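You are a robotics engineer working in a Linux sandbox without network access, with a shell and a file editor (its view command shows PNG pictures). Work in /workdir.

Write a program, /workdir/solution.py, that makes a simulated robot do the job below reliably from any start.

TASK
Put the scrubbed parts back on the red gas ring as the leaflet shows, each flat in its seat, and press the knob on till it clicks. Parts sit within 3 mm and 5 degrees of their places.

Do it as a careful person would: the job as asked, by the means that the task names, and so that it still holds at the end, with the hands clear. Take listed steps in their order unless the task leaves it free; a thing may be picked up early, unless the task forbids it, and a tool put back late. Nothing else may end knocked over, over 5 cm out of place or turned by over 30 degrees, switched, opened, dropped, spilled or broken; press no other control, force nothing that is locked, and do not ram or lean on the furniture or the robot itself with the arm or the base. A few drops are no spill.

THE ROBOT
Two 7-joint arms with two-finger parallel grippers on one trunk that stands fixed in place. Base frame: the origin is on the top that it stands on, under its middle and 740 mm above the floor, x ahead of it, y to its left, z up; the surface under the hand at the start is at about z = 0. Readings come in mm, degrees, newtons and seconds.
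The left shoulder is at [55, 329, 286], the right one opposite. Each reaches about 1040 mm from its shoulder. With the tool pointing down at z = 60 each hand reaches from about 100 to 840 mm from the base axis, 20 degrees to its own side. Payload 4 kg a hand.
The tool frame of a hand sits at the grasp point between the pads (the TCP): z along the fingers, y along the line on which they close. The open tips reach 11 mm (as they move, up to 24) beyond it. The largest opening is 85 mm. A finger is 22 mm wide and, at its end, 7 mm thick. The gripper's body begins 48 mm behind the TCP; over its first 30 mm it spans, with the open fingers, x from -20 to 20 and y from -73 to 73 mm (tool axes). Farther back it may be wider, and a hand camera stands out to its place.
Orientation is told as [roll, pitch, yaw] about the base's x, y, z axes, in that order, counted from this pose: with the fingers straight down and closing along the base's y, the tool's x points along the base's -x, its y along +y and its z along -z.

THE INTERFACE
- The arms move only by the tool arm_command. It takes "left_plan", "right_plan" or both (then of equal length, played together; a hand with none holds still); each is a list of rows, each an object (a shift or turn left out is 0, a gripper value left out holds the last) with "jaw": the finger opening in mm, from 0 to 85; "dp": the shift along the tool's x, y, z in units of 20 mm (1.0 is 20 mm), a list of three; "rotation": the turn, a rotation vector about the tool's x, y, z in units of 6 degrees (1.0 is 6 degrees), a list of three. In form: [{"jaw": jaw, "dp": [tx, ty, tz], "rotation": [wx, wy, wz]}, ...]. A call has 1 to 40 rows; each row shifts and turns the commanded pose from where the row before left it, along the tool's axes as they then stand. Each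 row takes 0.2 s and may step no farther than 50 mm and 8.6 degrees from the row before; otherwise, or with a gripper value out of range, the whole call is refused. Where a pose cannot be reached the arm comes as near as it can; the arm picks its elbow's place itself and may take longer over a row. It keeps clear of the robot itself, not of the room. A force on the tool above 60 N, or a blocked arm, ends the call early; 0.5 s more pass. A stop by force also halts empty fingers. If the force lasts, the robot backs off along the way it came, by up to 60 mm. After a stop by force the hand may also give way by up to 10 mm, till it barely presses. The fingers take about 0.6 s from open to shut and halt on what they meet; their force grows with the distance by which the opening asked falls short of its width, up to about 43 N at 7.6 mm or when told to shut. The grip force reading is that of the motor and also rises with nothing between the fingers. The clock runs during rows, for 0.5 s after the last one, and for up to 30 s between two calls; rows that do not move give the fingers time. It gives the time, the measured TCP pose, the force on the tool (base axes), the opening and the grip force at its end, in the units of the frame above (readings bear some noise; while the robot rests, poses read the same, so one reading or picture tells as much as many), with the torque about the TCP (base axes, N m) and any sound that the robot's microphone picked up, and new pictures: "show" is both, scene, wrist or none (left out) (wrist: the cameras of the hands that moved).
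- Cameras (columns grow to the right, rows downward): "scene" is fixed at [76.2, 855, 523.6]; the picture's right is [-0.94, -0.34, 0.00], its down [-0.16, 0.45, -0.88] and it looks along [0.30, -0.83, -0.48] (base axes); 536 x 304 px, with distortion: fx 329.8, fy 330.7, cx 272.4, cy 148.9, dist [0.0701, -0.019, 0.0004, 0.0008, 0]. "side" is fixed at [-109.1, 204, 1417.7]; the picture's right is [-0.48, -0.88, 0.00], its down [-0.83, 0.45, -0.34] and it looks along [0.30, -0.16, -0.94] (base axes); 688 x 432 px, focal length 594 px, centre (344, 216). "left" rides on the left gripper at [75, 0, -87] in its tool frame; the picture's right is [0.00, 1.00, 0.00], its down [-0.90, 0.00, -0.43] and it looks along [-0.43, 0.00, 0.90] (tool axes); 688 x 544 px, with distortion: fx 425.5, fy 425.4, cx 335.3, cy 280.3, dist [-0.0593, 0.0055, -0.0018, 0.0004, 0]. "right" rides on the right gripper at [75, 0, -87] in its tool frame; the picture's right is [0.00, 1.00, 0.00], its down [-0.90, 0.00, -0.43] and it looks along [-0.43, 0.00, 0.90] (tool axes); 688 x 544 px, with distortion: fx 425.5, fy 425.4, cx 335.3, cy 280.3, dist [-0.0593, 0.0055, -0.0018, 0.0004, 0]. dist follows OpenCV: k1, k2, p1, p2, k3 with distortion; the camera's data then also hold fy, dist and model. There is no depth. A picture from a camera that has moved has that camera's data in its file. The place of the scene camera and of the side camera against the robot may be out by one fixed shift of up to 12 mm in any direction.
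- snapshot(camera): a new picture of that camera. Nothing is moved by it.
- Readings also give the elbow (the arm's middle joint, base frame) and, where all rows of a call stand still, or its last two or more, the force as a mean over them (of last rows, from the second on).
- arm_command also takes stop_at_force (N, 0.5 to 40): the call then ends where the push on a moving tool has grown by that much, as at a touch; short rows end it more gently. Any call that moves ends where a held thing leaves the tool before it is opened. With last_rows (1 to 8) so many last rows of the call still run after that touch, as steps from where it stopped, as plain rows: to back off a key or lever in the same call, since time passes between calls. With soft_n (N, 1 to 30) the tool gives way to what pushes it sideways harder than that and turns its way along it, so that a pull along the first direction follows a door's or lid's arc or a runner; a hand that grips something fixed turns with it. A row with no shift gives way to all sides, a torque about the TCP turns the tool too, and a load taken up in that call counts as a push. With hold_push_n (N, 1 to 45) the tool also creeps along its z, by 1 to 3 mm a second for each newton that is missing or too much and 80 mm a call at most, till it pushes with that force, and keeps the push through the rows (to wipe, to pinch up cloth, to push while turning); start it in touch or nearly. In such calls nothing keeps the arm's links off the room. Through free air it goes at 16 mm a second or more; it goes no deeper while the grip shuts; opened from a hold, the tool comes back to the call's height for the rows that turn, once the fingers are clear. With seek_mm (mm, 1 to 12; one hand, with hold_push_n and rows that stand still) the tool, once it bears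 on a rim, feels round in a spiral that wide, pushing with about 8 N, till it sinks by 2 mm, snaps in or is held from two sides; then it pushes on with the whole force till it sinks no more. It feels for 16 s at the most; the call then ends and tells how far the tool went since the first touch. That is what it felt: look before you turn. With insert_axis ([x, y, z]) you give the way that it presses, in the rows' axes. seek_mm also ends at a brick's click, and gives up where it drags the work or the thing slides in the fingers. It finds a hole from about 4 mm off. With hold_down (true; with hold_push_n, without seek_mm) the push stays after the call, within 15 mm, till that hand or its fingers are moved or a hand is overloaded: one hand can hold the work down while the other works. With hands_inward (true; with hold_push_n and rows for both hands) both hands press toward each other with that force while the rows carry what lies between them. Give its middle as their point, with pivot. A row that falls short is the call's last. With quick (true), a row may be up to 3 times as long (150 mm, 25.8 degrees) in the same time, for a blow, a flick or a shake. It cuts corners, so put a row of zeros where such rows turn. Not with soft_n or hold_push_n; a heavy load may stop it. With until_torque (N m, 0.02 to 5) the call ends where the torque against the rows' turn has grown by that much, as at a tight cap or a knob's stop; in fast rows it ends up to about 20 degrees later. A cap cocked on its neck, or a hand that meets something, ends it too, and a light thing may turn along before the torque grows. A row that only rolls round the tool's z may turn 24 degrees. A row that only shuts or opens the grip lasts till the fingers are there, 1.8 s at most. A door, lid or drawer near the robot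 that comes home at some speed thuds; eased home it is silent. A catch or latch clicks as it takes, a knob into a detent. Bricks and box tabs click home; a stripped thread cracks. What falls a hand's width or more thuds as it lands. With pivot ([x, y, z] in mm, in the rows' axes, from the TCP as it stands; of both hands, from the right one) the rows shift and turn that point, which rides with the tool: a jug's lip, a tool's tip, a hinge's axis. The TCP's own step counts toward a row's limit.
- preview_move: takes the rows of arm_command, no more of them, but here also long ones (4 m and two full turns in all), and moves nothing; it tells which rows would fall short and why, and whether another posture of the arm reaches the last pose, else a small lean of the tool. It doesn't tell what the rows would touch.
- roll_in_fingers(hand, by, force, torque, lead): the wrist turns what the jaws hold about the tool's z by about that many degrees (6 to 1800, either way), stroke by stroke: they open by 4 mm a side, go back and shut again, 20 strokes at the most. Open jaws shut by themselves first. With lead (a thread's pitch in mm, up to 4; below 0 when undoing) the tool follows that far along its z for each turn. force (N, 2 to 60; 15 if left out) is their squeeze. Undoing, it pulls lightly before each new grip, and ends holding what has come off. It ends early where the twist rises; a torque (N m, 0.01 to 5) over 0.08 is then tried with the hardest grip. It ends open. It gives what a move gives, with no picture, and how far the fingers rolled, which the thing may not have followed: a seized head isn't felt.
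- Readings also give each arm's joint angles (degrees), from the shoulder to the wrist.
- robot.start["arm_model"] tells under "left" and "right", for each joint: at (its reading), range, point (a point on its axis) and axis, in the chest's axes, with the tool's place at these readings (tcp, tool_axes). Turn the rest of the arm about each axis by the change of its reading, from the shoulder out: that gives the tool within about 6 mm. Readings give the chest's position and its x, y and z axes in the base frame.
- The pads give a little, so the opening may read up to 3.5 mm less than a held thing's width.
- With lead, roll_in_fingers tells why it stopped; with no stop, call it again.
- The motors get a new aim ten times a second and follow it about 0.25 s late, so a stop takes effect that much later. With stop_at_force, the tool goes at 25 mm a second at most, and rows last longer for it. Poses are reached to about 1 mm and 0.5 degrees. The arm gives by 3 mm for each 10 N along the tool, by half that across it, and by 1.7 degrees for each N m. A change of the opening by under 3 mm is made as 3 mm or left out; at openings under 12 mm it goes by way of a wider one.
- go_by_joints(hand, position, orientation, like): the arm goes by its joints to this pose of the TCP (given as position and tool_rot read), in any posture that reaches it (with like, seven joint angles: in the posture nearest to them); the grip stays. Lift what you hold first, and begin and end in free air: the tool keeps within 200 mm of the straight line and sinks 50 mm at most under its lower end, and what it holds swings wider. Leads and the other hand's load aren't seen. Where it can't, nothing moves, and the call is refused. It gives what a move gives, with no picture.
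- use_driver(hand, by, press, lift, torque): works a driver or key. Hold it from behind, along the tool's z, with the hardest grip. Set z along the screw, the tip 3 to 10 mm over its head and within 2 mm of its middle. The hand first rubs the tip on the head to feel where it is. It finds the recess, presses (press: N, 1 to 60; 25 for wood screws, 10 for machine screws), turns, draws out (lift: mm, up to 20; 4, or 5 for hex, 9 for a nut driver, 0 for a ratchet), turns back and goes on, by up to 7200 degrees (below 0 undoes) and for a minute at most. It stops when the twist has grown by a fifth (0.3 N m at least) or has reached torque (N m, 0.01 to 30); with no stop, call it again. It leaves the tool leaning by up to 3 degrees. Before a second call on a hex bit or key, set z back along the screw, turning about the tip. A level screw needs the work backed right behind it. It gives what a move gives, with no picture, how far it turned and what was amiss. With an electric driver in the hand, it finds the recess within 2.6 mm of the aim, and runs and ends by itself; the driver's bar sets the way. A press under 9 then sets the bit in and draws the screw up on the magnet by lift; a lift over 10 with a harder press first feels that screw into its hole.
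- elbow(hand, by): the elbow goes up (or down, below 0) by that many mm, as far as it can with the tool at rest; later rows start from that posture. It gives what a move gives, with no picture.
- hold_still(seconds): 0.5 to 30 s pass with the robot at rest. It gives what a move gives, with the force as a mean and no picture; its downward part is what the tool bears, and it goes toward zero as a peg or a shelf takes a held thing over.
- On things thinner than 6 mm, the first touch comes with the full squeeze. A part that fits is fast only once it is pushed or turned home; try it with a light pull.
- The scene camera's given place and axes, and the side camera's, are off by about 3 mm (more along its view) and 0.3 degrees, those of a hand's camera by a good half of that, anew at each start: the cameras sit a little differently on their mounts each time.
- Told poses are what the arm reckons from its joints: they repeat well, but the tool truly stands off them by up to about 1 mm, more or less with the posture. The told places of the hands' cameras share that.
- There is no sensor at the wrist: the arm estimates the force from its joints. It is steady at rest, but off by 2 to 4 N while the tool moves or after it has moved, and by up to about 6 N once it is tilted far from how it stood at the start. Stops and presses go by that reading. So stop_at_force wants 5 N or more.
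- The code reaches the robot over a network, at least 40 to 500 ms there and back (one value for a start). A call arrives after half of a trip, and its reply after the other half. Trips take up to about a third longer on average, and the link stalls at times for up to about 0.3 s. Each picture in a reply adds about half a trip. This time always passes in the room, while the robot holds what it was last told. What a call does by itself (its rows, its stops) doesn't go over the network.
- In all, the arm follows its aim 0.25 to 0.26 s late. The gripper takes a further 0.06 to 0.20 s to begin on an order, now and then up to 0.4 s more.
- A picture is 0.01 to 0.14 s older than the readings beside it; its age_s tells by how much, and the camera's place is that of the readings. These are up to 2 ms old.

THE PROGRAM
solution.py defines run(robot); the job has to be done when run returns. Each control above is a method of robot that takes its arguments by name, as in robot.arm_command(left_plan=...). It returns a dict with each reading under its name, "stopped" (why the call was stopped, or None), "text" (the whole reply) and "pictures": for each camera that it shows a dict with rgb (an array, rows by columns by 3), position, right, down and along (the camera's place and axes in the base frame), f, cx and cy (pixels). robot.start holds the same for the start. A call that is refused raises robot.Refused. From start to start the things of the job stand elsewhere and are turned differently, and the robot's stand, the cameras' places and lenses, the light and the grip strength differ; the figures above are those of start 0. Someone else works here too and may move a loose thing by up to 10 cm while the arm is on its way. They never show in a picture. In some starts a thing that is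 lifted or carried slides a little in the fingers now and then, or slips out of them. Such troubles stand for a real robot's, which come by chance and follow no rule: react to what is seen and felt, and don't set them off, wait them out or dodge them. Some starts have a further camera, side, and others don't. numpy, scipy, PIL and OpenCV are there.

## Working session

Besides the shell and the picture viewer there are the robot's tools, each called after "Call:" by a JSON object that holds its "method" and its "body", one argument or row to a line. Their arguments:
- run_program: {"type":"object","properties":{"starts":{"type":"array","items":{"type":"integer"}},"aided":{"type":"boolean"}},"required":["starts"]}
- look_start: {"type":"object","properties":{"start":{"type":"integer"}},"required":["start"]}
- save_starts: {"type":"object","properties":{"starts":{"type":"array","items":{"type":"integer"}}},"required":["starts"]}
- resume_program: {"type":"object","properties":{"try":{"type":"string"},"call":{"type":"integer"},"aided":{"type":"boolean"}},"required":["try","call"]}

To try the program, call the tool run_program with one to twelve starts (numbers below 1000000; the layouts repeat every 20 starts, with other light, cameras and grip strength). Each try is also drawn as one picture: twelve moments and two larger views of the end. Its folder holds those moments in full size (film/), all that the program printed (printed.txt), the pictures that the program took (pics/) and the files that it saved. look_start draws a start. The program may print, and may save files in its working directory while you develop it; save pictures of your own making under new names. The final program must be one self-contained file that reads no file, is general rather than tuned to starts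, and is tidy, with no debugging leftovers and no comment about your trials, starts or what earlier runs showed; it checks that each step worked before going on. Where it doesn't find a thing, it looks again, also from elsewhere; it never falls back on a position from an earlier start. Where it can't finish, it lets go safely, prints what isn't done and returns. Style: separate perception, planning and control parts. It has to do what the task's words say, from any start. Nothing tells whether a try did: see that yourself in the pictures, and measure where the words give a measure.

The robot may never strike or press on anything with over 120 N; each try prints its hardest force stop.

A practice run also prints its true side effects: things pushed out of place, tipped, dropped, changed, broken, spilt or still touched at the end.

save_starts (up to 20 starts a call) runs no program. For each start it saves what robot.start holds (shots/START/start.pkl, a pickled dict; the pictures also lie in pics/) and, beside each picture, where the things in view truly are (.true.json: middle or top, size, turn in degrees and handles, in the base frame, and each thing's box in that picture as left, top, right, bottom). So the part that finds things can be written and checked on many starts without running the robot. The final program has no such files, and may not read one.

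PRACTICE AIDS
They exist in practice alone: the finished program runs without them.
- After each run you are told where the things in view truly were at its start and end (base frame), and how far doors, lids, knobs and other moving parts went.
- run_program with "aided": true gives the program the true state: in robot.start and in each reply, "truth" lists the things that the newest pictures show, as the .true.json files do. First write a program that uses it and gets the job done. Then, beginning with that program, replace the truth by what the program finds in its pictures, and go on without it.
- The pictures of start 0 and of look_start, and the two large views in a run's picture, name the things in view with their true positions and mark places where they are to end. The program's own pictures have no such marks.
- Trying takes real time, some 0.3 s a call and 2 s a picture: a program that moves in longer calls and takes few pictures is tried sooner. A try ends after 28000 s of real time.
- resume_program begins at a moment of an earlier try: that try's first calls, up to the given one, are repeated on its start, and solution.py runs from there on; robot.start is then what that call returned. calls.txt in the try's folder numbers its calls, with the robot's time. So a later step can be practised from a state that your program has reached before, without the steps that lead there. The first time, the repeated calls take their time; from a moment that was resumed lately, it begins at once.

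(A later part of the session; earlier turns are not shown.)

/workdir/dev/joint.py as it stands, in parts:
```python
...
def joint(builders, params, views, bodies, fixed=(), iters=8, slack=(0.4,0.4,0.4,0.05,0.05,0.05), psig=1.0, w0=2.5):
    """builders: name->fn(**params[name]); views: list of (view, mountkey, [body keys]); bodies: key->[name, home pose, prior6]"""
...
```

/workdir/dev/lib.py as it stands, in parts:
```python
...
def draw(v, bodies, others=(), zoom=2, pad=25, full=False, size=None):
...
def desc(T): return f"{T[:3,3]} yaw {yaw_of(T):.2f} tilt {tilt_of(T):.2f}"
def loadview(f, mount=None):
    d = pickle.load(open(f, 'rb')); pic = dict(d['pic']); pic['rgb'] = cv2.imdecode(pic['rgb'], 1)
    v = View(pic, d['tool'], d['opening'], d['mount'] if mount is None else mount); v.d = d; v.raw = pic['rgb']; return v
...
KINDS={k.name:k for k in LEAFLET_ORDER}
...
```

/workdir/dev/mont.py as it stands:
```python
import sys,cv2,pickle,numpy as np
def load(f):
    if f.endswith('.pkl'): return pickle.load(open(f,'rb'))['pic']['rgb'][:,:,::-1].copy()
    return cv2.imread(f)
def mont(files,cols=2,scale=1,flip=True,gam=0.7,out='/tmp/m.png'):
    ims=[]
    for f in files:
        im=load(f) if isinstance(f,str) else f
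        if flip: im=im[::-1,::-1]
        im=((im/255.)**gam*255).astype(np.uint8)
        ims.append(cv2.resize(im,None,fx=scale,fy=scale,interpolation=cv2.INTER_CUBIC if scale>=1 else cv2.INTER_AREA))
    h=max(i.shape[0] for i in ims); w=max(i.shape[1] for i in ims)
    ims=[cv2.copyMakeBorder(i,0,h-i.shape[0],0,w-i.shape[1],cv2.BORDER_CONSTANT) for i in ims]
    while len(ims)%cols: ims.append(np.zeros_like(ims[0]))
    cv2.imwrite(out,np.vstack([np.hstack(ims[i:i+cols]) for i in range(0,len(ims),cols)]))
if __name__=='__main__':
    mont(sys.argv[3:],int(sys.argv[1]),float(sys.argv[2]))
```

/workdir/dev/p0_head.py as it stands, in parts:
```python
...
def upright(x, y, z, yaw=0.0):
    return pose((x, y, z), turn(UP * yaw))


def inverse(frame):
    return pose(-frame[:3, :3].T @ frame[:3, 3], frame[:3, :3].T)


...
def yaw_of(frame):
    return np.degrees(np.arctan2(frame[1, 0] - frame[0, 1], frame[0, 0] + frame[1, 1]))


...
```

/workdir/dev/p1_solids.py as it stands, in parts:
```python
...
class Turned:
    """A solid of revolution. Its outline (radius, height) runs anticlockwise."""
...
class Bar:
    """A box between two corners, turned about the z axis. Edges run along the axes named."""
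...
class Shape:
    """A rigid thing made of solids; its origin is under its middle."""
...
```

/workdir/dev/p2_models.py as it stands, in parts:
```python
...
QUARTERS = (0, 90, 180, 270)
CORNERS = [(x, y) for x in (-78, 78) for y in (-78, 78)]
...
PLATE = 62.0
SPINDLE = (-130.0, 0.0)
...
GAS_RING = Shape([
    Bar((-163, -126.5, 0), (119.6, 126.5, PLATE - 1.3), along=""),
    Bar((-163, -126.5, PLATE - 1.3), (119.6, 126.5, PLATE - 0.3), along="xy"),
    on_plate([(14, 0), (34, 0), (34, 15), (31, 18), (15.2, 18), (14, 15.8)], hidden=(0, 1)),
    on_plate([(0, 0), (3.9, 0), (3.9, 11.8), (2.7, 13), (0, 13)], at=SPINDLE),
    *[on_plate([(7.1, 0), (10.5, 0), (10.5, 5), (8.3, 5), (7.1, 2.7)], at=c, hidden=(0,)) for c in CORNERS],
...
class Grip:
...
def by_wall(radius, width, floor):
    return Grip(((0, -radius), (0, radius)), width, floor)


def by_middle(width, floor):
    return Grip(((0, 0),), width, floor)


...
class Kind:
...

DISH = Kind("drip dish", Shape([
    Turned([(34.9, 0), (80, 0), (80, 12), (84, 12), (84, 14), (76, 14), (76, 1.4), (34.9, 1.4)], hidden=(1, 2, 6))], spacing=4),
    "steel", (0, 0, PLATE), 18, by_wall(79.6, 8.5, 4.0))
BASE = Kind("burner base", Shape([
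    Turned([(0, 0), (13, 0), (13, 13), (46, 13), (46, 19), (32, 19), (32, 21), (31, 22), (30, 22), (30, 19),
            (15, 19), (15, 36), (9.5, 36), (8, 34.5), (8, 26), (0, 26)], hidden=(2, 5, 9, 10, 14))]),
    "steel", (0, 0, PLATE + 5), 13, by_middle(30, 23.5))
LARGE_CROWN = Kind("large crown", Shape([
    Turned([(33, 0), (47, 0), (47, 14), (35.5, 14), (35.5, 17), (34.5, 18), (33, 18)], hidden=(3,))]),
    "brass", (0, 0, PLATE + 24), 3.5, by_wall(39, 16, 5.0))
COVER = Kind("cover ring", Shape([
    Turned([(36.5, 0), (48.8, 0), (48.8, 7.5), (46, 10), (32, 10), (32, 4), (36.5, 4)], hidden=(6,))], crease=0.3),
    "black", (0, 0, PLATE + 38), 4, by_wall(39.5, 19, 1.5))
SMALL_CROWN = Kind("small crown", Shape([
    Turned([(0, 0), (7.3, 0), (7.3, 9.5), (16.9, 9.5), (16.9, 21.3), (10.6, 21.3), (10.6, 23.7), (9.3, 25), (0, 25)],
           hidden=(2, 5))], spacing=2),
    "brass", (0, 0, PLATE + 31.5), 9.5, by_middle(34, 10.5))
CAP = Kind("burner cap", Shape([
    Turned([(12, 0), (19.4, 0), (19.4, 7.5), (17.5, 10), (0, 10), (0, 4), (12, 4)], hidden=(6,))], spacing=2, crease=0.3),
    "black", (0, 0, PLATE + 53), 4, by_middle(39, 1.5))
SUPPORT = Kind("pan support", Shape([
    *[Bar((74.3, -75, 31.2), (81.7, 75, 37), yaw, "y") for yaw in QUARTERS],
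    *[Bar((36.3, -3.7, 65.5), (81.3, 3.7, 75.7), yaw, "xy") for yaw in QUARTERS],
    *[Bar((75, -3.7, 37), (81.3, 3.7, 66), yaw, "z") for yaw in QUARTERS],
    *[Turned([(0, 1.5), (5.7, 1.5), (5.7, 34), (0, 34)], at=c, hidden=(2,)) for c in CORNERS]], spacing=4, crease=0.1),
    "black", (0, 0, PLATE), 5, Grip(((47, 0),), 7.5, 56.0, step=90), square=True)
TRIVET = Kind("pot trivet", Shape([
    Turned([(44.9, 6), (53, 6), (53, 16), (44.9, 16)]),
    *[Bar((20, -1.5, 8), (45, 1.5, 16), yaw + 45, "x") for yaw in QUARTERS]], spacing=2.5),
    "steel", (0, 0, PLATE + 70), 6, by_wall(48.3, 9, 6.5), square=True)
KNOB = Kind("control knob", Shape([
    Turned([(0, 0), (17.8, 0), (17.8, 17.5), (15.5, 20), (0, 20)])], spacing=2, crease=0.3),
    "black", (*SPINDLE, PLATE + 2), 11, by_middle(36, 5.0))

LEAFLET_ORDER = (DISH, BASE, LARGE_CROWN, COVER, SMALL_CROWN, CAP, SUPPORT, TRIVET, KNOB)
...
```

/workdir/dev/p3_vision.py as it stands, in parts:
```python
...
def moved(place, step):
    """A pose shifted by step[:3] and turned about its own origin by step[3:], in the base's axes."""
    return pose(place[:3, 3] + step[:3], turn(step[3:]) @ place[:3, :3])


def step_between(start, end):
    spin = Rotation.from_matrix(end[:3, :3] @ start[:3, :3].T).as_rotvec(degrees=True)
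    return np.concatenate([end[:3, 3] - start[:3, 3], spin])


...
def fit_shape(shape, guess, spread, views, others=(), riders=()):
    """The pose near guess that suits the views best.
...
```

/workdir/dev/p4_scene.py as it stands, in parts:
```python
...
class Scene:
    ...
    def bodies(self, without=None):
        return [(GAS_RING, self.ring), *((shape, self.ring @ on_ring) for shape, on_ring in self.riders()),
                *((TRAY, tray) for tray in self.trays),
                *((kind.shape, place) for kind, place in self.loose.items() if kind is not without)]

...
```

View /tmp/m.png

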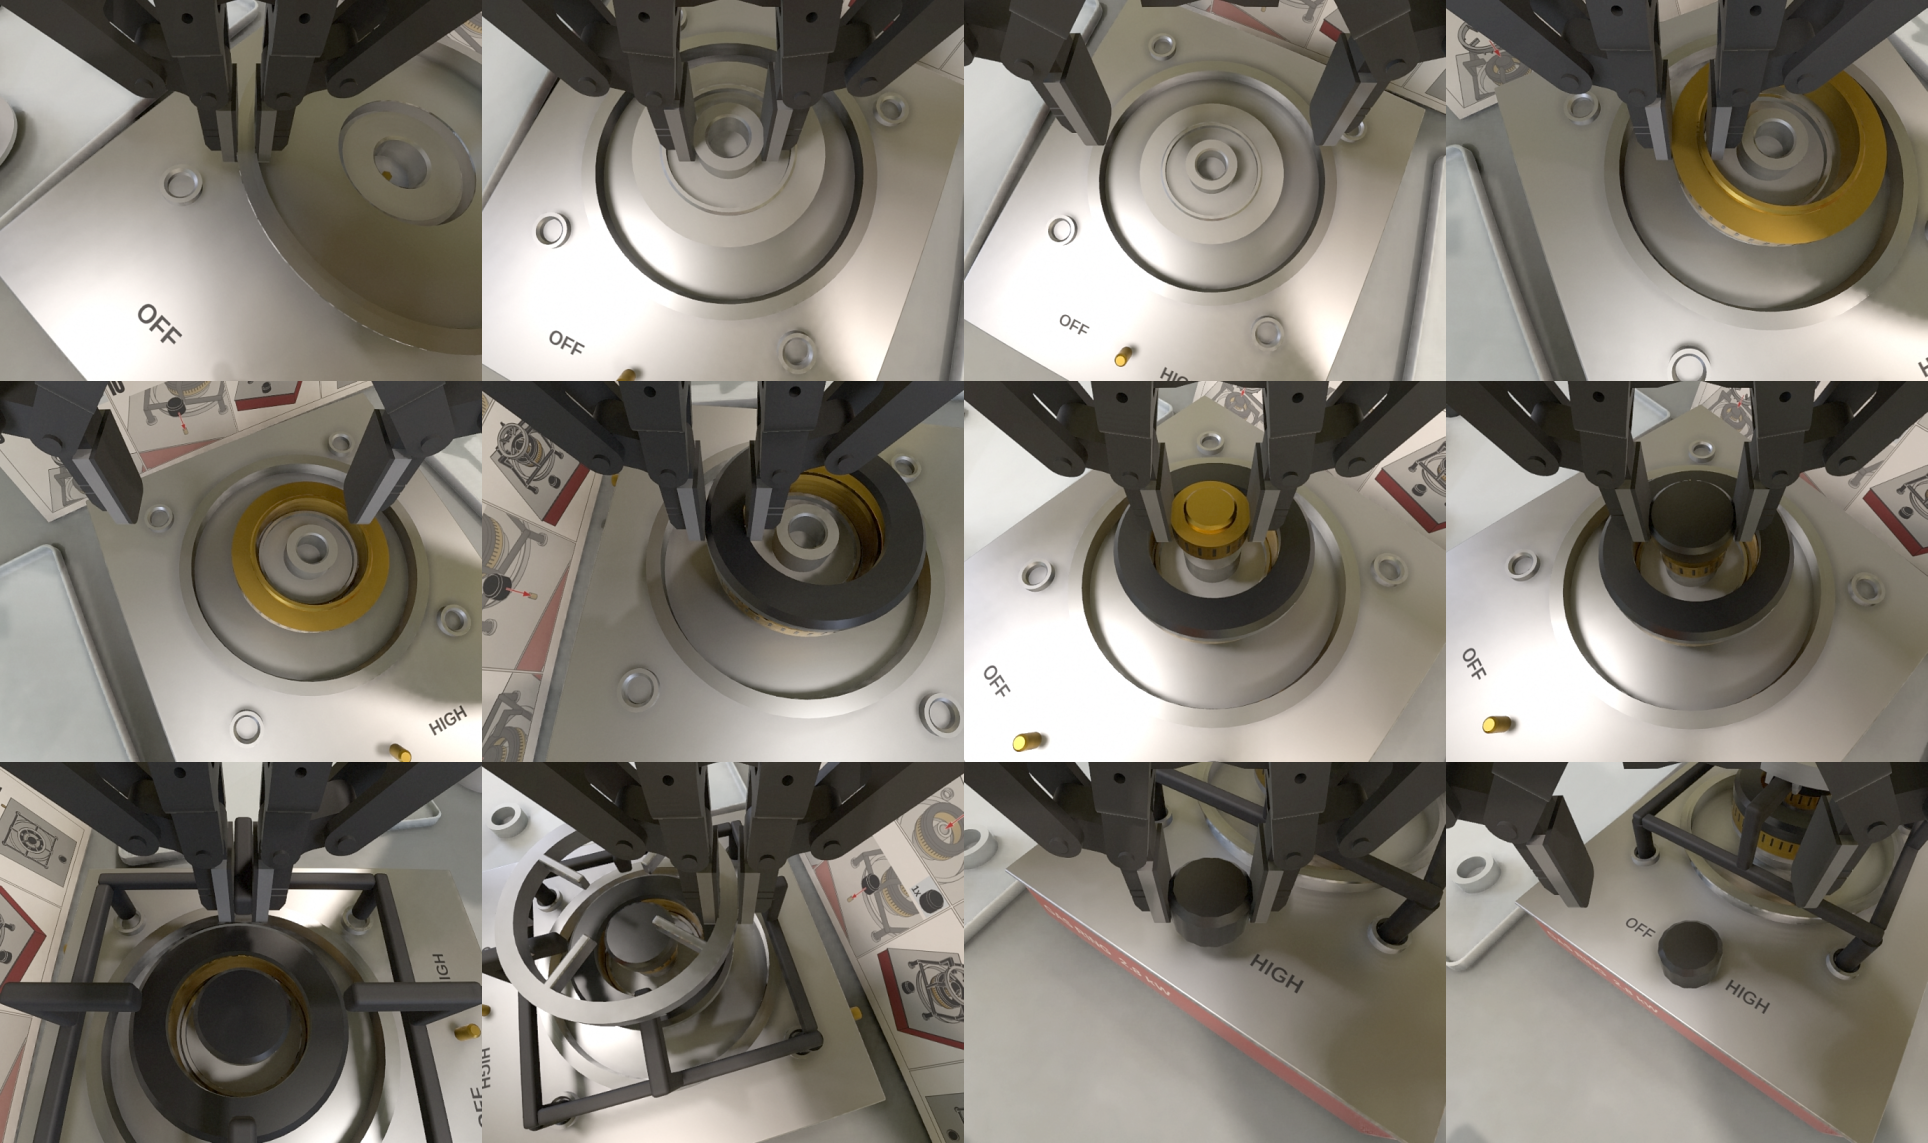

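```bash
cd /workdir/dev; cat > t12.py <<'E'
from joint import *
import inspect
def ring(back=119.6,front=-163,half=126.5,pl=61.7,plate=62,c=78,bore=14,R=34,ch=3,top=80,cup=10.5,cupi=8.3,cupw=7.1,cupz=2.7,cuph=5,sx=-130,sr=3.9,sh=13,bch=15.2,bz=2.2):
    op=lambda o,**k: Turned([(r,plate+h) for r,h in o],**k)
    return Shape([Bar((front,-half,0),(back,half,pl-1),along=''),Bar((front,-half,pl-1),(back,half,pl),along='xy'),
      op([(bore,0),(R,0),(R,top-plate-ch),(R-ch,top-plate),(bch,top-plate),(bore,top-plate-bz)],hidden=(0,1)),
      op([(0,0),(sr,0),(sr,sh-1.2),(sr-1.2,sh),(0,sh)],at=(sx,0)),
      *[op([(cupw,0),(cup,0),(cup,cuph),(cupi,cuph),(cupw,cupz)],at=(a*c,b*c),hidden=(0,)) for a in(-1,1) for b in(-1,1)]],crease=.8)
def dish(hole=34.9,R=84,ri=76,h=14,fl=1.4,rf=76,fl2=1.4,t=2): return Shape([Turned([(hole,0),(80,0),(80,h-t),(R,h-t),(R,h),(ri,h),(rf,fl2),(hole,fl)],hidden=(1,2))],spacing=4)
def base(R=46,z0=14,z1=19,ro=32,ri=30,zr=22,rt=31,t=15,h=36,b=8,bc=9.5,bz=34.5): return Shape([Turned([(0,0),(13,0),(13,z0),(R,z0),(R,z1),(ro,z1),(ro,zr-1),(rt,zr),(ri,zr),(ri,z1),(t,z1),(t,h),(bc,h),(b,bz),(b,26),(0,26)],hidden=(2,14))])
def crown(ri=33,R=47,z1=14,lip=35.5,h=18,rt=34.5,zl=17,rb=33): return Shape([Turned([(rb,0),(R,0),(R,z1),(lip,z1),(lip,zl),(rt,h),(ri,h)])])
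def cover(R=48.8,z1=7.5,rt=46,h=10,ri=32,z0=4): return Shape([Turned([(36.5,0),(R,0),(R,z1),(rt,h),(ri,h),(ri,z0),(36.5,z0)],hidden=(6,))],crease=.3)
def small(R=16.9,z0=10,z1=21,lip=10.6,h=25,rt=9.3,zl=23.7,sp=7.3): return Shape([Turned([(0,0),(sp,0),(sp,z0),(R,z0),(R,z1),(lip,z1),(lip,zl),(rt,h),(0,h)],hidden=(2,))],spacing=2)
def cap(R=19.4,z1=7.5,rt=17.5,h=10): return Shape([Turned([(12,0),(R,0),(R,z1),(rt,h),(0,h),(0,4),(12,4)],hidden=(6,))],spacing=2,crease=.3)
def knob(R=17.8,z1=17.5,rt=15.5,h=20): return Shape([Turned([(0,0),(R,0),(R,z1),(rt,h),(0,h)])],spacing=2,crease=.3)
def trivet(ri=44.9,R=53,z0=6,h=16,s0=20,w=1.5,sz=8): return Shape([Turned([(ri,z0),(R,z0),(R,h),(ri,h)]),*[Bar((s0,-w,sz),(ri,w,h),y+45,'x') for y in QUARTERS]],spacing=2.5)
def support(c=78,w=3.7,f0=31.2,f1=37,r0=36.3,r1=81.3,z0=65.5,h=75.7,lr=5.7,l0=1.5,ri=75): return Shape([*[Bar((c-w,-75,f0),(c+w,75,f1),y,'y') for y in QUARTERS],*[Bar((r0,-w,z0),(r1,w,h),y,'xy') for y in QUARTERS],*[Bar((ri,-w,f1),(r1,w,z0+.5),y,'z') for y in QUARTERS],*[Turned([(0,l0),(lr,l0),(lr,34),(0,34)],at=(a*c,b*c),hidden=(2,)) for a in(-1,1) for b in(-1,1)]],spacing=4,crease=.1)
B={'gas ring':ring,'drip dish':dish,'burner base':base,'large crown':crown,'cover ring':cover,'small crown':small,'burner cap':cap,'control knob':knob,'pot trivet':trivet,'pan support':support}
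P={n:{k:p.default for k,p in inspect.signature(f).parameters.items()} for n,f in B.items()}
SEAT={'drip dish':62,'burner base':66,'large crown':85,'cover ring':99,'small crown':92,'burner cap':113,'pan support':62,'pot trivet':132,'control knob':62}
views=[];bodies={}
allv=[loadview(f'../runs/007_start1/v{i:03d}.pkl') for i in range(1,70)]
mount={v.d['hand']:v.d['mount'] for v in allv}
G=allv[-1].d['state']['ring']; bodies['ring']=['gas ring',G,(1,1,0,0,0,.3)]
L=allv[15].d['state']['loose']
order=[k.name for k in LEAFLET_ORDER]
for n in order:
    bodies['l',n]=[n,upright(*L[n][:2,3],4,yaw_of(L[n])),(1,1,0,0,0,.5)]
    bodies['s',n]=[n,G@upright(*KINDS[n].seat[:2],SEAT[n],0),(1.5,1.5,0,0,0,.5)]
for i,v in enumerate(allv):
    v.camera=v.told@mount[v.d['hand']]
    k,ph=divmod(i-15,6) if i>=15 else (0,0)
    bs=['ring']+[('s',n) for n in order[:k+(ph==5)]]+[('l',n) for n in order[k+(ph>=2):]]
    if ph in(2,3,4):
        n=order[k]; kk=KINDS[n]; g=G@upright(*kk.seat[:2],kk.seat[2]+[0,0,kk.entry+25,kk.entry+4,0][ph]); f=fit_shape(kk.shape,g,(2,2,2,2,2,1 if kk.square else 0),[v])
        bodies['h',i]=[n,f.place,(1,1,1,1,1,1)]; bs.append(('h',i))
    views.append((v,v.d['hand'],bs))
fixed=[('gas ring','top'),('gas ring','c'),('gas ring','plate')]+[(n,'h') for n in B]
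x,idx,cur=joint(B,P,views,bodies,fixed,iters=7,w0=1.6,psig=.5)
for k in idx:
    if k[0]=='m' or k[0]=='b' and k[1][0] in 'sr': print(k,x[idx[k]:idx[k]+6])
S={n:B[n](**cur[n]) for n in B}
pl=lambda b:moved(bodies[b][1],x[idx['b',b]:idx['b',b]+6])
print('ring',desc(pl('ring'))); 
for n in order: print(n,desc(pl(('s',n))),(inverse(pl('ring'))@pl(('s',n)))[:2,3])
ims=[]
for i,b in ((22,('l','burner base')),(26,('s','burner base')),(28,('l','large crown')),(32,('s','large crown')),(34,('l','cover ring')),(40,('l','small crown')),(46,('l','burner cap')),(64,('l','control knob'))):
    ims.append(draw(views[i][0],[(S[bodies[b][0]],pl(b))],zoom=4,pad=10,size=480))
mont(ims,4,1,False,1)
E
time python3 t12.py
```

```text
gas ring score 0.74 49 back=119.49(0.04) front=-162.74(0.03) half=126.24(0.03) pl=61.99(0.04) bore=13.99(0.03) R=33.98(0.02) ch=3.02(0.03) cup=10.49(0.01) cupi=8.23(0.01) cupw=7.09(0.02) cupz=2.77(0.05) cuph=5.08(0.03) sx=-130.01(0.04) sr=3.98(0.02) sh=13.12(0.07) bch=15.23(0.03) bz=2.01(0.08)
drip dish score 0.75 49 hole=34.89(0.03) R=84.00(0.01) ri=75.94(0.01) fl=1.49(0.07) rf=75.97(0.03) fl2=1.90(0.07) t=1.74(0.07)
burner base score 0.68 41 R=46.02(0.02) z0=15.03(0.09) z1=18.92(0.06) ro=32.11(0.02) ri=30.79(0.02) zr=22.68(0.05) rt=30.81(0.02) t=15.01(0.02) b=8.85(0.03) bc=9.72(0.03) bz=34.67(0.09)
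large crown score 0.59 33 ri=32.95(0.03) R=47.04(0.02) z1=13.88(0.07) lip=36.08(0.03) rt=34.77(0.03) zl=16.85(0.09) rb=33.18(0.03)
cover ring score 0.49 27 R=49.02(0.02) z1=7.12(0.06) rt=46.11(0.03) ri=31.94(0.02) z0=4.62(0.08)
small crown score 0.56 16 R=16.95(0.03) z0=10.19(0.15) z1=21.17(0.09) lip=10.85(0.03) rt=9.71(0.04) zl=23.49(0.12) sp=7.30(0.50)
burner cap score 0.71 21 R=19.47(0.02) z1=7.83(0.07) rt=17.53(0.03)
control knob score 0.82 17 R=17.99(0.03) z1=16.89(0.08) rt=15.06(0.04)
pot trivet score 0.85 16 ri=44.88(0.02) R=53.00(0.02) z0=6.03(0.05) s0=20.00(0.50) w=1.53(0.02) sz=7.63(0.08)
pan support score 0.87 24 c=78.05(0.02) w=3.75(0.01) f0=31.15(0.05) f1=37.07(0.04) r0=36.23(0.05) r1=81.29(0.05) z0=65.24(0.10) lr=5.86(0.07) l0=1.32(0.17) ri=74.13(0.07)
('m', 'right') [ 0.48  0.47 -0.51  0.12 -0.14  0.18]
('b', 'ring') [-0.42  0.43  0.   -0.   -0.    0.12]
('m', 'left') [-0.28  0.   -0.38 -0.01  0.14 -0.06]
('b', ('s', 'drip dish')) [-0.01 -0.5   0.   -0.   -0.   -0.  ]
('b', ('s', 'burner base')) [ 0.1  -0.45  0.   -0.   -0.   -0.  ]
('b', ('s', 'large crown')) [-0.13  0.1  -0.    0.   -0.   -0.  ]
('b', ('s', 'cover ring')) [ 0.6  -0.54  0.   -0.    0.   -0.  ]
('b', ('s', 'small crown')) [ 0.61 -0.79 -0.    0.   -0.   -0.  ]
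('b', ('s', 'burner cap')) [ 0.54 -0.94  0.   -0.    0.   -0.  ]
('b', ('s', 'pan support')) [ 0.19 -0.12 -0.    0.   -0.    0.1 ]
('b', ('s', 'pot trivet')) [ 1.06 -0.3   0.   -0.    0.    0.19]
('b', ('s', 'control knob')) [-0.64  0.19  0.   -0.    0.   -0.  ]
ring [391.72  14.06   0.  ] yaw -1.60 tilt 0.00
drip dish [392.14  13.12  62.  ] yaw -1.72 tilt 0.00 [ 0.44 -0.92]
burner base [392.25  13.18  66.  ] yaw -1.72 tilt 0.00 [ 0.55 -0.87]
large crown [392.01  13.72  85.  ] yaw -1.72 tilt 0.00 [ 0.3  -0.33]
cover ring [392.74  13.09  99.  ] yaw -1.72 tilt 0.00 [ 1.04 -0.94]
small crown [392.76  12.83  92.  ] yaw -1.72 tilt 0.00 [ 1.07 -1.2 ]
burner cap [392.69  12.68 113.  ] yaw -1.72 tilt 0.00 [ 1.01 -1.35]
pan support [392.33  13.51  62.  ] yaw -1.62 tilt 0.00 [ 0.63 -0.53]
pot trivet [393.21  13.33 132.  ] yaw -1.53 tilt 0.00 [ 1.5  -0.69]
control knob [261.57  17.72  62.  ] yaw -1.72 tilt 0.00 [-130.21    0.03]
real	0m41.201s
user	0m38.129s
sys	0m1.040s
```

View /tmp/m.png

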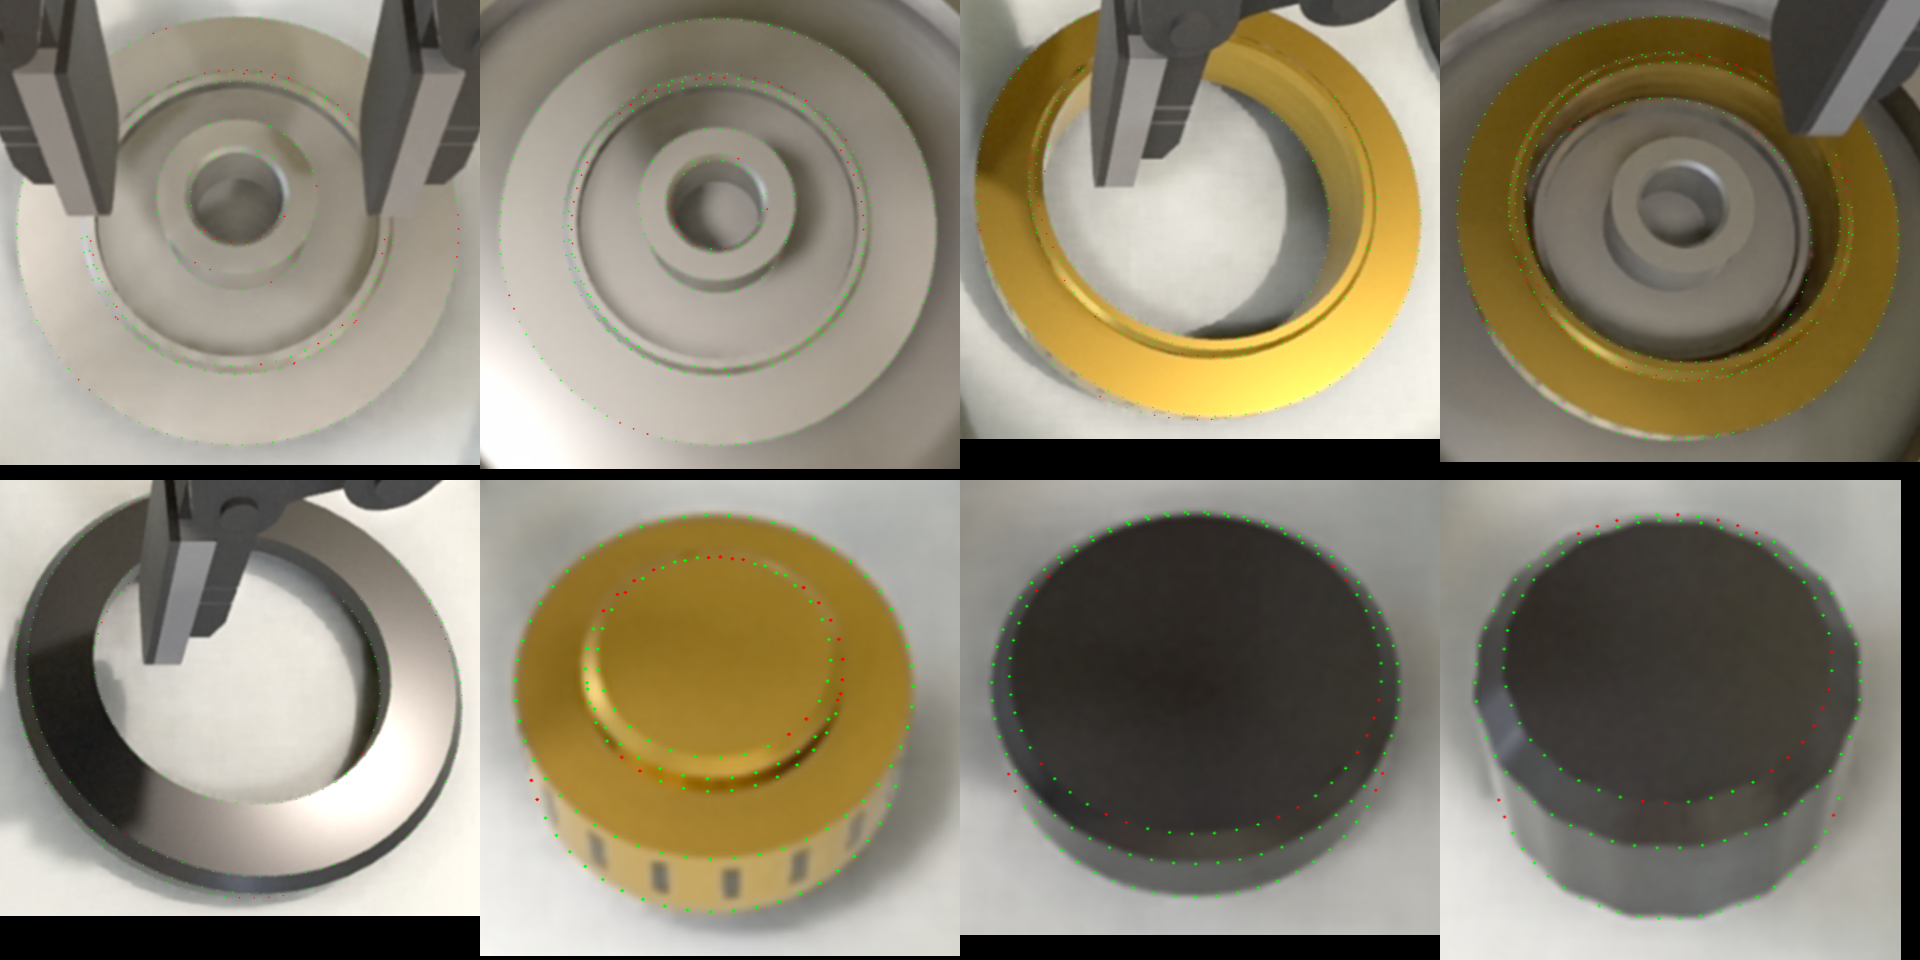

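```bash
cd /workdir/dev; python3 - <<'E'
s=open('p2_models.py').read()
a=s.index('DISH = Kind'); b=s.index('LEAFLET_ORDER')
s=s[:a]+'''DISH = Kind("drip dish", Shape([
    Turned([(34.9, 0), (80, 0), (80, 12), (84, 12), (84, 14), (76, 14), (76, 1.6), (34.9, 1.6)], hidden=(1, 2, 6))], spacing=4),
    "steel", (0, 0, PLATE), 18, by_wall(79.6, 8.5, 4.0))
BASE = Kind("burner base", Shape([
    Turned([(0, 0), (13, 0), (13, 14), (46, 14), (46, 19), (32, 19), (32, 21.7), (30.7, 23), (29, 23), (29, 19),
            (15, 19), (15, 36), (10, 36), (8.9, 34.5), (8.9, 22), (0, 22)], hidden=(2, 5, 14))]),
    "steel", (0, 0, PLATE + 4), 14, by_middle(30, 24.5))
LARGE_CROWN = Kind("large crown", Shape([
    Turned([(33, 0), (47, 0), (47, 14), (36, 14), (36, 16.8), (34.8, 18), (33, 18)], hidden=(3,))]),
    "brass", (0, 0, PLATE + 23), 4, by_wall(39, 16, 5.0))
COVER = Kind("cover ring", Shape([
    Turned([(37, 0), (49, 0), (49, 7), (46, 10), (32, 10), (32, 4.5), (37, 4.5)], hidden=(6,))], crease=0.3),
    "black", (0, 0, PLATE + 37), 4, by_wall(39.5, 19, 1.5))
SMALL_CROWN = Kind("small crown", Shape([
    Turned([(0, 0), (8, 0), (8, 10), (17, 10), (17, 21), (11, 21), (11, 23.7), (9.7, 25), (0, 25)], hidden=(2,))], spacing=2),
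    "brass", (0, 0, PLATE + 30), 10, by_middle(34, 11.5))
CAP = Kind("burner cap", Shape([
    Turned([(12, 0), (19.5, 0), (19.5, 8), (17.5, 10), (0, 10), (0, 4.5), (12, 4.5)], hidden=(6,))], spacing=2, crease=0.3),
    "black", (0, 0, PLATE + 51), 4, by_middle(39, 1.5))
SUPPORT = Kind("pan support", Shape([
    *[Bar((74.3, -75, 31.2), (81.7, 75, 37), yaw, "y") for yaw in QUARTERS],
    *[Bar((36.3, -3.7, 65.3), (81.3, 3.7, 75.7), yaw, "xy") for yaw in QUARTERS],
    *[Bar((74.3, -3.7, 37), (81.3, 3.7, 66), yaw, "z") for yaw in QUARTERS],
    *[Turned([(0, 1.3), (5.9, 1.3), (5.9, 34), (0, 34)], at=c, hidden=(2,)) for c in CORNERS]], spacing=4, crease=0.1),
    "black", (0, 0, PLATE), 5, Grip(((47, 0),), 7.5, 56.0, step=90), square=True)
TRIVET = Kind("pot trivet", Shape([
    Turned([(44.9, 6), (53, 6), (53, 16), (44.9, 16)]),
    *[Bar((20, -1.5, 7.7), (45, 1.5, 16), yaw + 45, "x") for yaw in QUARTERS]], spacing=2.5),
    "steel", (0, 0, PLATE + 70), 6, by_wall(48.3, 9, 6.5), square=True)
KNOB = Kind("control knob", Shape([
    Turned([(0, 0), (17.9, 0), (17.9, 17), (15, 20), (0, 20)])], spacing=2, crease=0.3),
    "black", (*SPINDLE, PLATE), 13, by_middle(36, 6.0))

'''+s[b:]
s=s.replace("Bar((-163, -126.5, 0), (119.6, 126.5, PLATE - 1.3), along=\"\")","Bar((-162.9, -126.4, 0), (119.5, 126.4, PLATE - 1.2), along=\"\")").replace("Bar((-163, -126.5, PLATE - 1.3), (119.6, 126.5, PLATE - 0.3), along=\"xy\")","Bar((-162.9, -126.4, PLATE - 1.2), (119.5, 126.4, PLATE - 0.2), along=\"xy\")")
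open('p2_models.py','w').write(s)
E
cat > t13.py <<'E'
from lib import *
for i in (27,30,31,32,33,36,37,38,39,42,43,44,45,48,49,50,51,54,55,56,57,60,63):
    v=loadview(f'../runs/007_start1/v{i:03d}.pkl'); G=v.d['state']['ring']
    k,ph=divmod(i-16,6); on=list(LEAFLET_ORDER[:k+(ph==5)]); bodies=[(q.shape,G@upright(*q.seat)) for q in on]
    if ph<5: q=LEAFLET_ORDER[k]; bodies.append((q.shape,G@upright(*q.seat)@upright(0,0,[0,0,q.entry+25,q.entry+4,0][ph])))
    r=fit_shape(GAS_RING,G,(1,1,.7,.1,.1,.3),[v],bodies); out=[]
    for q,b in zip(on,bodies):
        f=fit_shape(q.shape,r.place@upright(*q.seat),(1.5,1.5,.05,.02,.02,1 if q.square else 0),[v],[o for o in bodies if o is not b])
        out.append(f'{q.name[:7]} {f.score:.2f} {(inverse(r.place)@f.place)[:2,3]}')
    t={x['name']:x['centre'] for x in (v.d['truth']['things'] if isinstance(v.d['truth'],dict) else v.d['truth'])}
    print(i,v.d['hand'][0],f'{r.score:.2f}',step_between(G,r.place)[:3],' '.join(out[:6]),t.get('large crown'),t.get('cover ring'))
E
python3 t13.py
```

```text
27 l 0.81 [-0.    0.25 -0.27] drip di 0.74 [ 0.53 -0.95] burner  0.82 [ 0.68 -0.82] [240.0, -282.0, 13.0] [259.0, -405.0, 9.0]
30 r 0.78 [-0.24  0.09 -0.68] drip di 0.81 [ 0.46 -0.87] burner  0.76 [ 0.58 -0.79] [395.0, 13.0, 123.0] [259.0, -405.0, 9.0]
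31 r 0.78 [-0.04  0.34 -0.67] drip di 0.84 [ 0.39 -0.94] burner  0.72 [ 0.42 -0.86] [392.0, 12.0, 102.0] [259.0, -405.0, 9.0]
32 r 0.77 [-0.23  0.01 -0.65] drip di 0.86 [ 0.49 -0.94] burner  0.69 [ 0.52 -0.8 ] [391.0, 14.0, 95.0] [259.0, -405.0, 9.0]
33 r 0.78 [ 0.01  0.35 -0.88] drip di 0.78 [ 0.51 -0.91] burner  0.68 [ 0.62 -0.74] large c 0.79 [ 0.28 -0.21] [391.0, 14.0, 94.0] [259.0, -405.0, 9.0]
36 r 0.75 [ 0.26  0.24 -0.45] drip di 0.88 [ 0.32 -0.98] burner  0.67 [ 0.4  -0.82] large c 0.68 [-0.02 -0.26] [391.0, 14.0, 94.0] [391.0, 13.0, 135.0]
37 r 0.73 [ 0.04  0.17 -0.44] drip di 0.89 [ 0.37 -0.97] burner  0.70 [ 0.41 -0.83] large c 0.74 [ 0.06 -0.23] [391.0, 14.0, 94.0] [392.0, 13.0, 113.0]
38 r 0.70 [-0.18  0.24 -0.63] drip di 0.86 [ 0.34 -0.99] burner  0.70 [ 0.42 -0.88] large c 0.85 [-0.05 -0.21] [392.0, 14.0, 94.0] [393.0, 13.0, 106.0]
39 r 0.82 [-0.01  0.2  -0.56] drip di 0.83 [ 0.35 -1.02] burner  0.69 [ 0.52 -0.84] large c 0.50 [ 0.07 -0.56] cover r 0.71 [ 1.32 -1.29] [392.0, 14.0, 94.0] [393.0, 13.0, 104.0]
42 l 0.74 [-0.29  0.19 -0.36] drip di 0.74 [ 0.44 -0.87] burner  0.69 [ 0.52 -0.82] large c 0.56 [ 1.01 -0.05] cover r 0.76 [ 1.37 -1.15] [392.0, 14.0, 94.0] [393.0, 13.0, 104.0]
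43 l 0.75 [-0.21  0.33 -0.32] drip di 0.71 [ 0.47 -0.96] burner  0.72 [ 0.56 -0.83] large c 0.70 [ 0.54 -0.69] cover r 0.82 [ 1.33 -1.18] [392.0, 14.0, 94.0] [393.0, 13.0, 104.0]
44 l 0.78 [-0.3   0.21 -0.08] drip di 0.66 [ 0.47 -0.83] burner  0.68 [ 0.61 -0.73] large c 0.61 [ 0.39 -0.55] cover r 0.84 [ 1.34 -1.13] [392.0, 14.0, 94.0] [393.0, 13.0, 104.0]
45 l 0.80 [-0.35 -0.02 -0.26] drip di 0.77 [ 0.52 -0.94] burner  0.55 [ 0.64 -0.99] large c 0.47 [ 1.74 -1.65] cover r 0.72 [ 2.76 -2.19] small c 0.74 [ 1.38 -1.52] [393.0, 13.0, 94.0] [394.0, 12.0, 104.0]
48 l 0.74 [-0.13  0.37 -0.38] drip di 0.73 [ 0.47 -0.96] burner  0.54 [ 0.69 -0.84] large c 0.59 [ 1.63 -1.31] cover r 0.75 [ 2.68 -2.2 ] small c 0.69 [ 1.23 -1.54] [393.0, 13.0, 94.0] [394.0, 12.0, 104.0]
49 l 0.76 [-0.17  0.2  -0.38] drip di 0.76 [ 0.41 -0.9 ] burner  0.56 [ 0.56 -0.8 ] large c 0.11 [-0.83  1.04] cover r 0.82 [ 2.52 -2.12] small c 0.72 [ 1.16 -1.45] [393.0, 13.0, 94.0] [394.0, 12.0, 104.0]
50 l 0.76 [-0.19  0.22 -0.39] drip di 0.72 [ 0.46 -0.85] burner  0.57 [ 0.65 -0.72] large c 0.61 [ 1.25 -1.25] cover r 0.84 [ 2.58 -2.07] small c 0.75 [ 1.13 -1.44] [393.0, 13.0, 94.0] [394.0, 12.0, 104.0]
51 l 0.81 [-0.2   0.19 -0.47] drip di 0.77 [ 0.48 -0.92] burner  0.48 [ 0.6  -0.86] large c 0.52 [ 1.91 -0.67] cover r 0.70 [ 2.68 -2.17] small c 0.39 [ 2.16 -0.55] burner  0.71 [ 1.18 -1.18] [393.0, 13.0, 94.0] [394.0, 12.0, 104.0]
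54 r 0.76 [-0.34  0.4  -0.21] drip di 0.85 [ 0.36 -0.99] burner  0.59 [ 0.36 -1.02] large c 0.62 [ 1.25 -1.48] cover r 0.77 [ 2.39 -2.29] small c 0.00 [0. 0.] burner  0.67 [ 0.75 -1.31] [393.0, 13.0, 94.0] [394.0, 12.0, 104.0]
55 r 0.72 [-0.25  0.28 -0.39] drip di 0.83 [ 0.29 -0.86] burner  0.62 [ 0.32 -0.85] large c 0.56 [ 1.32 -1.41] cover r 0.80 [ 2.33 -2.14] small c 0.00 [0. 0.] burner  0.71 [ 0.7  -1.19] [393.0, 13.0, 94.0] [394.0, 12.0, 104.0]
56 r 0.77 [-0.16  0.38 -0.2 ] drip di 0.86 [ 0.28 -0.96] burner  0.64 [ 0.34 -1.04] large c 0.58 [ 1.31 -1.47] cover r 0.77 [ 2.33 -2.33] small c 0.00 [0. 0.] burner  0.72 [ 0.67 -1.4 ] [393.0, 13.0, 94.0] [394.0, 12.0, 104.0]
57 r 0.70 [-0.07  0.46 -0.42] drip di 0.87 [ 0.29 -1.01] burner  0.57 [ 0.33 -0.9 ] large c 0.49 [ 1.23 -1.21] cover r 0.75 [ 2.31 -2.23] small c 0.00 [0. 0.] burner  0.65 [ 0.59 -1.29] [393.0, 13.0, 94.0] [394.0, 12.0, 104.0]
60 l 0.76 [-0.01  0.56 -0.36] drip di 0.77 [ 0.33 -0.87] burner  0.50 [ 0.45 -1.82] large c 0.59 [ 1.41 -1.12] cover r 0.70 [ 2.51 -2.18] small c 0.43 [ 0.21 -0.51] burner  0.58 [ 0.79 -1.23] [393.0, 13.0, 94.0] [394.0, 12.0, 104.0]
63 l 0.78 [ 0.18  0.19 -0.42] drip di 0.79 [ 0.33 -0.88] burner  0.53 [ 0.53 -2.49] large c 0.65 [ 0.12 -0.05] cover r 0.66 [ 2.51 -2.31] small c 0.27 [ 0.47 -0.72] burner  0.58 [ 0.77 -1.36] [393.0, 13.0, 94.0] [394.0, 12.0, 104.0]
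```

```bash
cd /workdir; awk '/===== drip/,/===== burner base/' runs/007_start1/log.txt | cut -c1-215;  awk '/===== small/,/===== burner cap/' runs/007_start1/log.txt | cut -c1-215 | tail -14; grep -B1 height runs/007_start1/log.txt | cut -c1-200
```

```text
===== drip dish left [423.67 291.5    3.68] yaw 1.44 tilt 0.04 tool yaw 41 lean 0 opening 19.5 seat yaw 0.0
  [l t=86.7 [371.6, 351.3, 130.1] [0.2, 0.0, 41.8] err [0.6, 0.1, 0.1, 0.2, 0.1, 0.4] F [2.6, 0.7, 1.7] jaw 19.9 J [3, 17, 9, 126, -4, 38, 147]   ]
  [view 16 left t=86.7 cpu=13]
    fit drip dish 0.84 275 [423.45 291.44   3.55] yaw 1.44 tilt 0.17 [-0.21 -0.05 -0.12 -0.05 -0.18 -0.  ]
  [l t=88.9 [370.4, 350.7, 53.8] [-0.3, 0.1, 41.3] err [-0.3, -0.5, 0.2, -0.2, 0.0, -0.1] F [-1.6, 0.0, 1.0] jaw 19.9 J [-1, 28, 5, 131, -7, 21, 150]   ]
  [view 17 left t=88.9 cpu=13]
    fit drip dish 0.7 176 [423.59 291.67   4.06] yaw 1.44 tilt 0.24 [ 0.14  0.22  0.51 -0.13  0.03 -0.  ]
  [l t=91.4 [370.6, 351.7, 31.7] [-0.3, 0.1, 41.3] err [-0.2, 0.3, -0.3, -0.1, -0.0, -0.1] F [1.6, -0.8, 2.6] jaw 19.9 J [-2, 32, 3, 132, -8, 16, 151]   ]
  [l t=93.3 [370.8, 351.7, 32.0] [-0.6, 0.1, 41.4] err [0.2, 0.0, 0.3, -0.2, -0.2, 0.1] F [0.8, 0.0, 1.9] jaw 8.0 J [-2, 32, 3, 132, -8, 16, 151]   ]
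  [l t=98.0 [343.8, 75.7, 131.6] [0.0, -0.1, 38.4] err [1.0, -0.6, -1.7, 0.4, 0.1, 0.2] F [0.7, 0.2, -0.8] jaw 8.4 J [43, 23, 1, 114, -1, 43, 100]   ]
  [view 18 left t=98.0 cpu=14]
  sight 0.74 [-1.88  0.01 -4.39  3.21  1.69  0.  ] ring 0.84 [-0.32  0.13 -0.24 -0.06 -0.11  0.02] off [-0.34 -0.5  36.68  3.65  1.91  0.14]
  [l t=100.0 [342.9, 78.1, 111.0] [-4.2, 0.6, 38.2] err [-0.4, -0.1, -0.3, -0.1, -0.1, -0.0] F [-0.2, -0.9, -1.3] jaw 8.4 J [40, 24, 0, 120, -2, 33, 104]   ]
  [view 19 left t=100.0 cpu=14]
  sight 0.7 [0.28 0.02 0.04 0.02 0.17 0.  ] ring 0.77 [-0.02  0.1  -0.04 -0.05 -0.15  0.04] off [-0.34 -0.16 21.78 -0.06  0.07 -0.06]
  [l t=103.7 [343.5, 77.4, 89.3] [-4.4, 0.5, 38.3] err [0.4, -0.8, 2.1, -0.2, -0.1, 0.0] F [-0.2, 0.5, 1.6] jaw 8.4 J [40, 26, 0, 121, -2, 28, 103]   ]
  height 0.36
  [l t=104.8 [343.5, 77.4, 89.3] [-4.4, 0.6, 38.3] err [0.0, 0.0, 0.0, -0.1, 0.1, 0.0] F [-1.7, 0.3, 4.0] jaw 8.4 J [40, 26, 0, 121, -2, 28, 103]   ]
  [view 20 left t=104.8 cpu=14]
  sight 0.54 [-0.3   0.04 -0.12 -0.03  0.2  -0.  ] ring 0.71 [-0.2   0.54 -0.03  0.11 -0.17  0.03] off [ 0.33 -1.07  0.23 -0.41  0.15  0.05]
  [l t=107.1 [343.4, 77.4, 89.3] [-4.3, 0.6, 38.2] err [-0.1, 0.0, 0.0, 0.1, 0.1, -0.1] F [0.2, 1.0, -0.4] jaw 14.7 J [40, 26, 0, 121, -2, 29, 103]   ]
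  [l t=108.6 [342.8, 77.8, 105.9] [-4.3, 0.6, 38.2] err [-0.6, 0.4, -1.4, 0.0, 0.0, 0.0] F [0.2, 0.9, 0.0] jaw 14.7 J [40, 24, -1, 120, -2, 32, 103]   ]
  [l t=110.3 [343.7, 77.8, 137.3] [-4.2, 0.8, 38.3] err [0.3, 0.4, 0.0, -0.0, 0.2, 0.1] F [1.0, -1.1, 0.4] jaw 85.3 J [39, 21, -1, 118, -2, 38, 103]   ]
  [view 21 left t=110.3 cpu=14]
    fit drip dish 0.8 198 [392.32  12.97  61.75] yaw -1.64 tilt 0.14 [ 0.23  0.   -0.45  0.21 -0.1   0.  ]
  released 0.8 0.81 [ 0.44 -0.96 -0.06 -0.06 -0.02  0.05]
===== burner base left [246.34 262.03   3.43] yaw 1.44 tilt 0.21 tool yaw 26 lean 15 opening 41.0 seat yaw 0.0
  [view 43 left t=217.3 cpu=17]
  sight 0.73 [ 0.04 -0.25  0.3  -0.06 -0.15 -0.  ] ring 0.59 [-0.08 -0.18 -0.25  0.43  0.38  0.43] off [-0.9   0.74 13.48  0.24  0.04 -0.28]
  [l t=220.3 [393.9, 12.7, 126.2] [1.1, 0.4, 43.5] err [0.4, -0.3, 0.5, 0.2, -0.0, 0.2] F [0.3, -1.8, 1.0] jaw 34.0 J [39, 33, -6, 98, 4, 51, 90]   ]
  height -1.52
  [l t=221.5 [393.9, 12.7, 126.2] [1.1, 0.4, 43.5] err [0.0, 0.0, 0.0, 0.0, 0.0, 0.0] F [0.4, -1.7, 1.1] jaw 34.0 J [39, 33, -6, 98, 4, 51, 90]   ]
  [view 44 left t=221.5 cpu=18]
  sight 0.71 [-0.01  0.31  0.03  0.04  0.08  0.  ] ring 0.58 [-0.1  -0.13 -0.19  0.42  0.36  0.46] off [ 0.48  0.02 -1.56  0.22  0.06  0.2 ]
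  [l t=223.7 [393.9, 12.7, 126.1] [1.1, 0.4, 43.5] err [0.0, 0.0, -0.1, 0.0, 0.0, 0.0] F [1.6, -1.5, 1.4] jaw 40.7 J [39, 33, -6, 98, 4, 51, 90]   ]
  [l t=225.3 [393.7, 12.5, 149.1] [1.0, 0.4, 43.5] err [-0.2, -0.2, 0.5, -0.1, -0.1, 0.0] F [1.5, -1.7, 0.3] jaw 40.7 J [39, 31, -7, 96, 4, 54, 90]   ]
  [l t=227.1 [393.7, 12.6, 177.7] [1.2, 0.4, 43.5] err [-0.2, -0.1, -0.9, 0.1, 0.1, -0.0] F [0.9, -2.3, 0.0] jaw 84.8 J [38, 29, -7, 94, 4, 59, 90]   ]
  [view 45 left t=227.1 cpu=18]
    fit small crown 0.67 111 [392.97  12.36  92.33] yaw -1.06 tilt 1.53 [-0.15 -0.48  0.59  0.51 -1.44 -0.  ]
  released 0.67 0.57 [ 0.77 -0.37 -0.89  0.9  -1.09  0.48]
===== burner cap left [402.7  413.97   4.11] yaw 1.44 tilt 0.00 tool yaw 51 lean 0 opening 50.0 seat yaw 0.0
  [l t=103.7 [343.5, 77.4, 89.3] [-4.4, 0.5, 38.3] err [0.4, -0.8, 2.1, -0.2, -0.1, 0.0] F [-0.2, 0.5, 1.6] jaw 8.4 J [40, 26, 0, 121, -2, 28, 103]   ]
  height 0.36
--
  [l t=130.2 [397.9, 15.5, 114.0] [0.1, 15.3, 23.2] err [-0.5, 0.1, 1.2, -0.2, -0.3, -0.3] F [-0.1, -2.9, 2.7] jaw 30.0 J [25, 40, -16, 92, -4, 58, 122]   ]
  height -0.87
--
  [r t=160.9 [411.5, 47.7, 115.4] [0.6, 9.5, -26.1] err [-0.6, 1.1, 1.0, -0.2, -0.4, -0.0] F [1.3, -0.9, 1.7] jaw 15.5 J [33, 42, -14, 85, 0, 57, 110]   ]
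  height -1.02
--
  [r t=189.6 [432.7, 14.1, 126.6] [0.0, 4.5, -86.5] err [0.6, -0.5, 3.2, -0.0, -0.1, 0.1] F [1.5, 0.3, 3.0] jaw 18.5 J [41, 35, 2, 93, -6, 49, 57] stopped in row 6 (right hand): the force on the tool 
  height 1.14
--
  [l t=220.3 [393.9, 12.7, 126.2] [1.1, 0.4, 43.5] err [0.4, -0.3, 0.5, 0.2, -0.0, 0.2] F [0.3, -1.8, 1.0] jaw 34.0 J [39, 33, -6, 98, 4, 51, 90]   ]
  height -1.52
--
  [l t=247.8 [392.1, 12.2, 137.8] [0.6, -1.4, 48.4] err [-0.4, -0.1, 0.7, 0.4, 0.0, 0.2] F [1.8, -0.2, 0.2] jaw 38.4 J [43, 31, -2, 98, 3, 52, 85]   ]
  height -1.31
--
  [r t=277.6 [391.1, -33.9, 142.9] [-0.2, 0.3, -91.6] err [0.1, 0.1, 3.1, 0.4, -0.2, 0.3] F [0.7, 0.6, -4.0] jaw 8.0 J [46, 29, 7, 101, -5, 50, 52] stopped in row 6 (right hand): the force on the tool
  height 1.38
--
  [l t=308.5 [440.1, 1.4, 163.3] [0.0, 5.0, 72.9] err [0.6, 0.1, 2.3, -0.2, -0.1, -0.2] F [0.0, -1.7, 2.4] jaw 8.4 J [41, 32, 5, 90, -9, 56, 75]   ]
  height 0.11
--
  [l t=338.6 [261.5, 17.1, 91.6] [-0.5, -2.8, 33.5] err [-0.3, 0.0, 1.2, 0.0, 0.0, 0.2] F [0.7, 1.4, 5.8] jaw 35.9 J [40, 30, -26, 118, 26, 38, 62]   ]
  height -0.84
```

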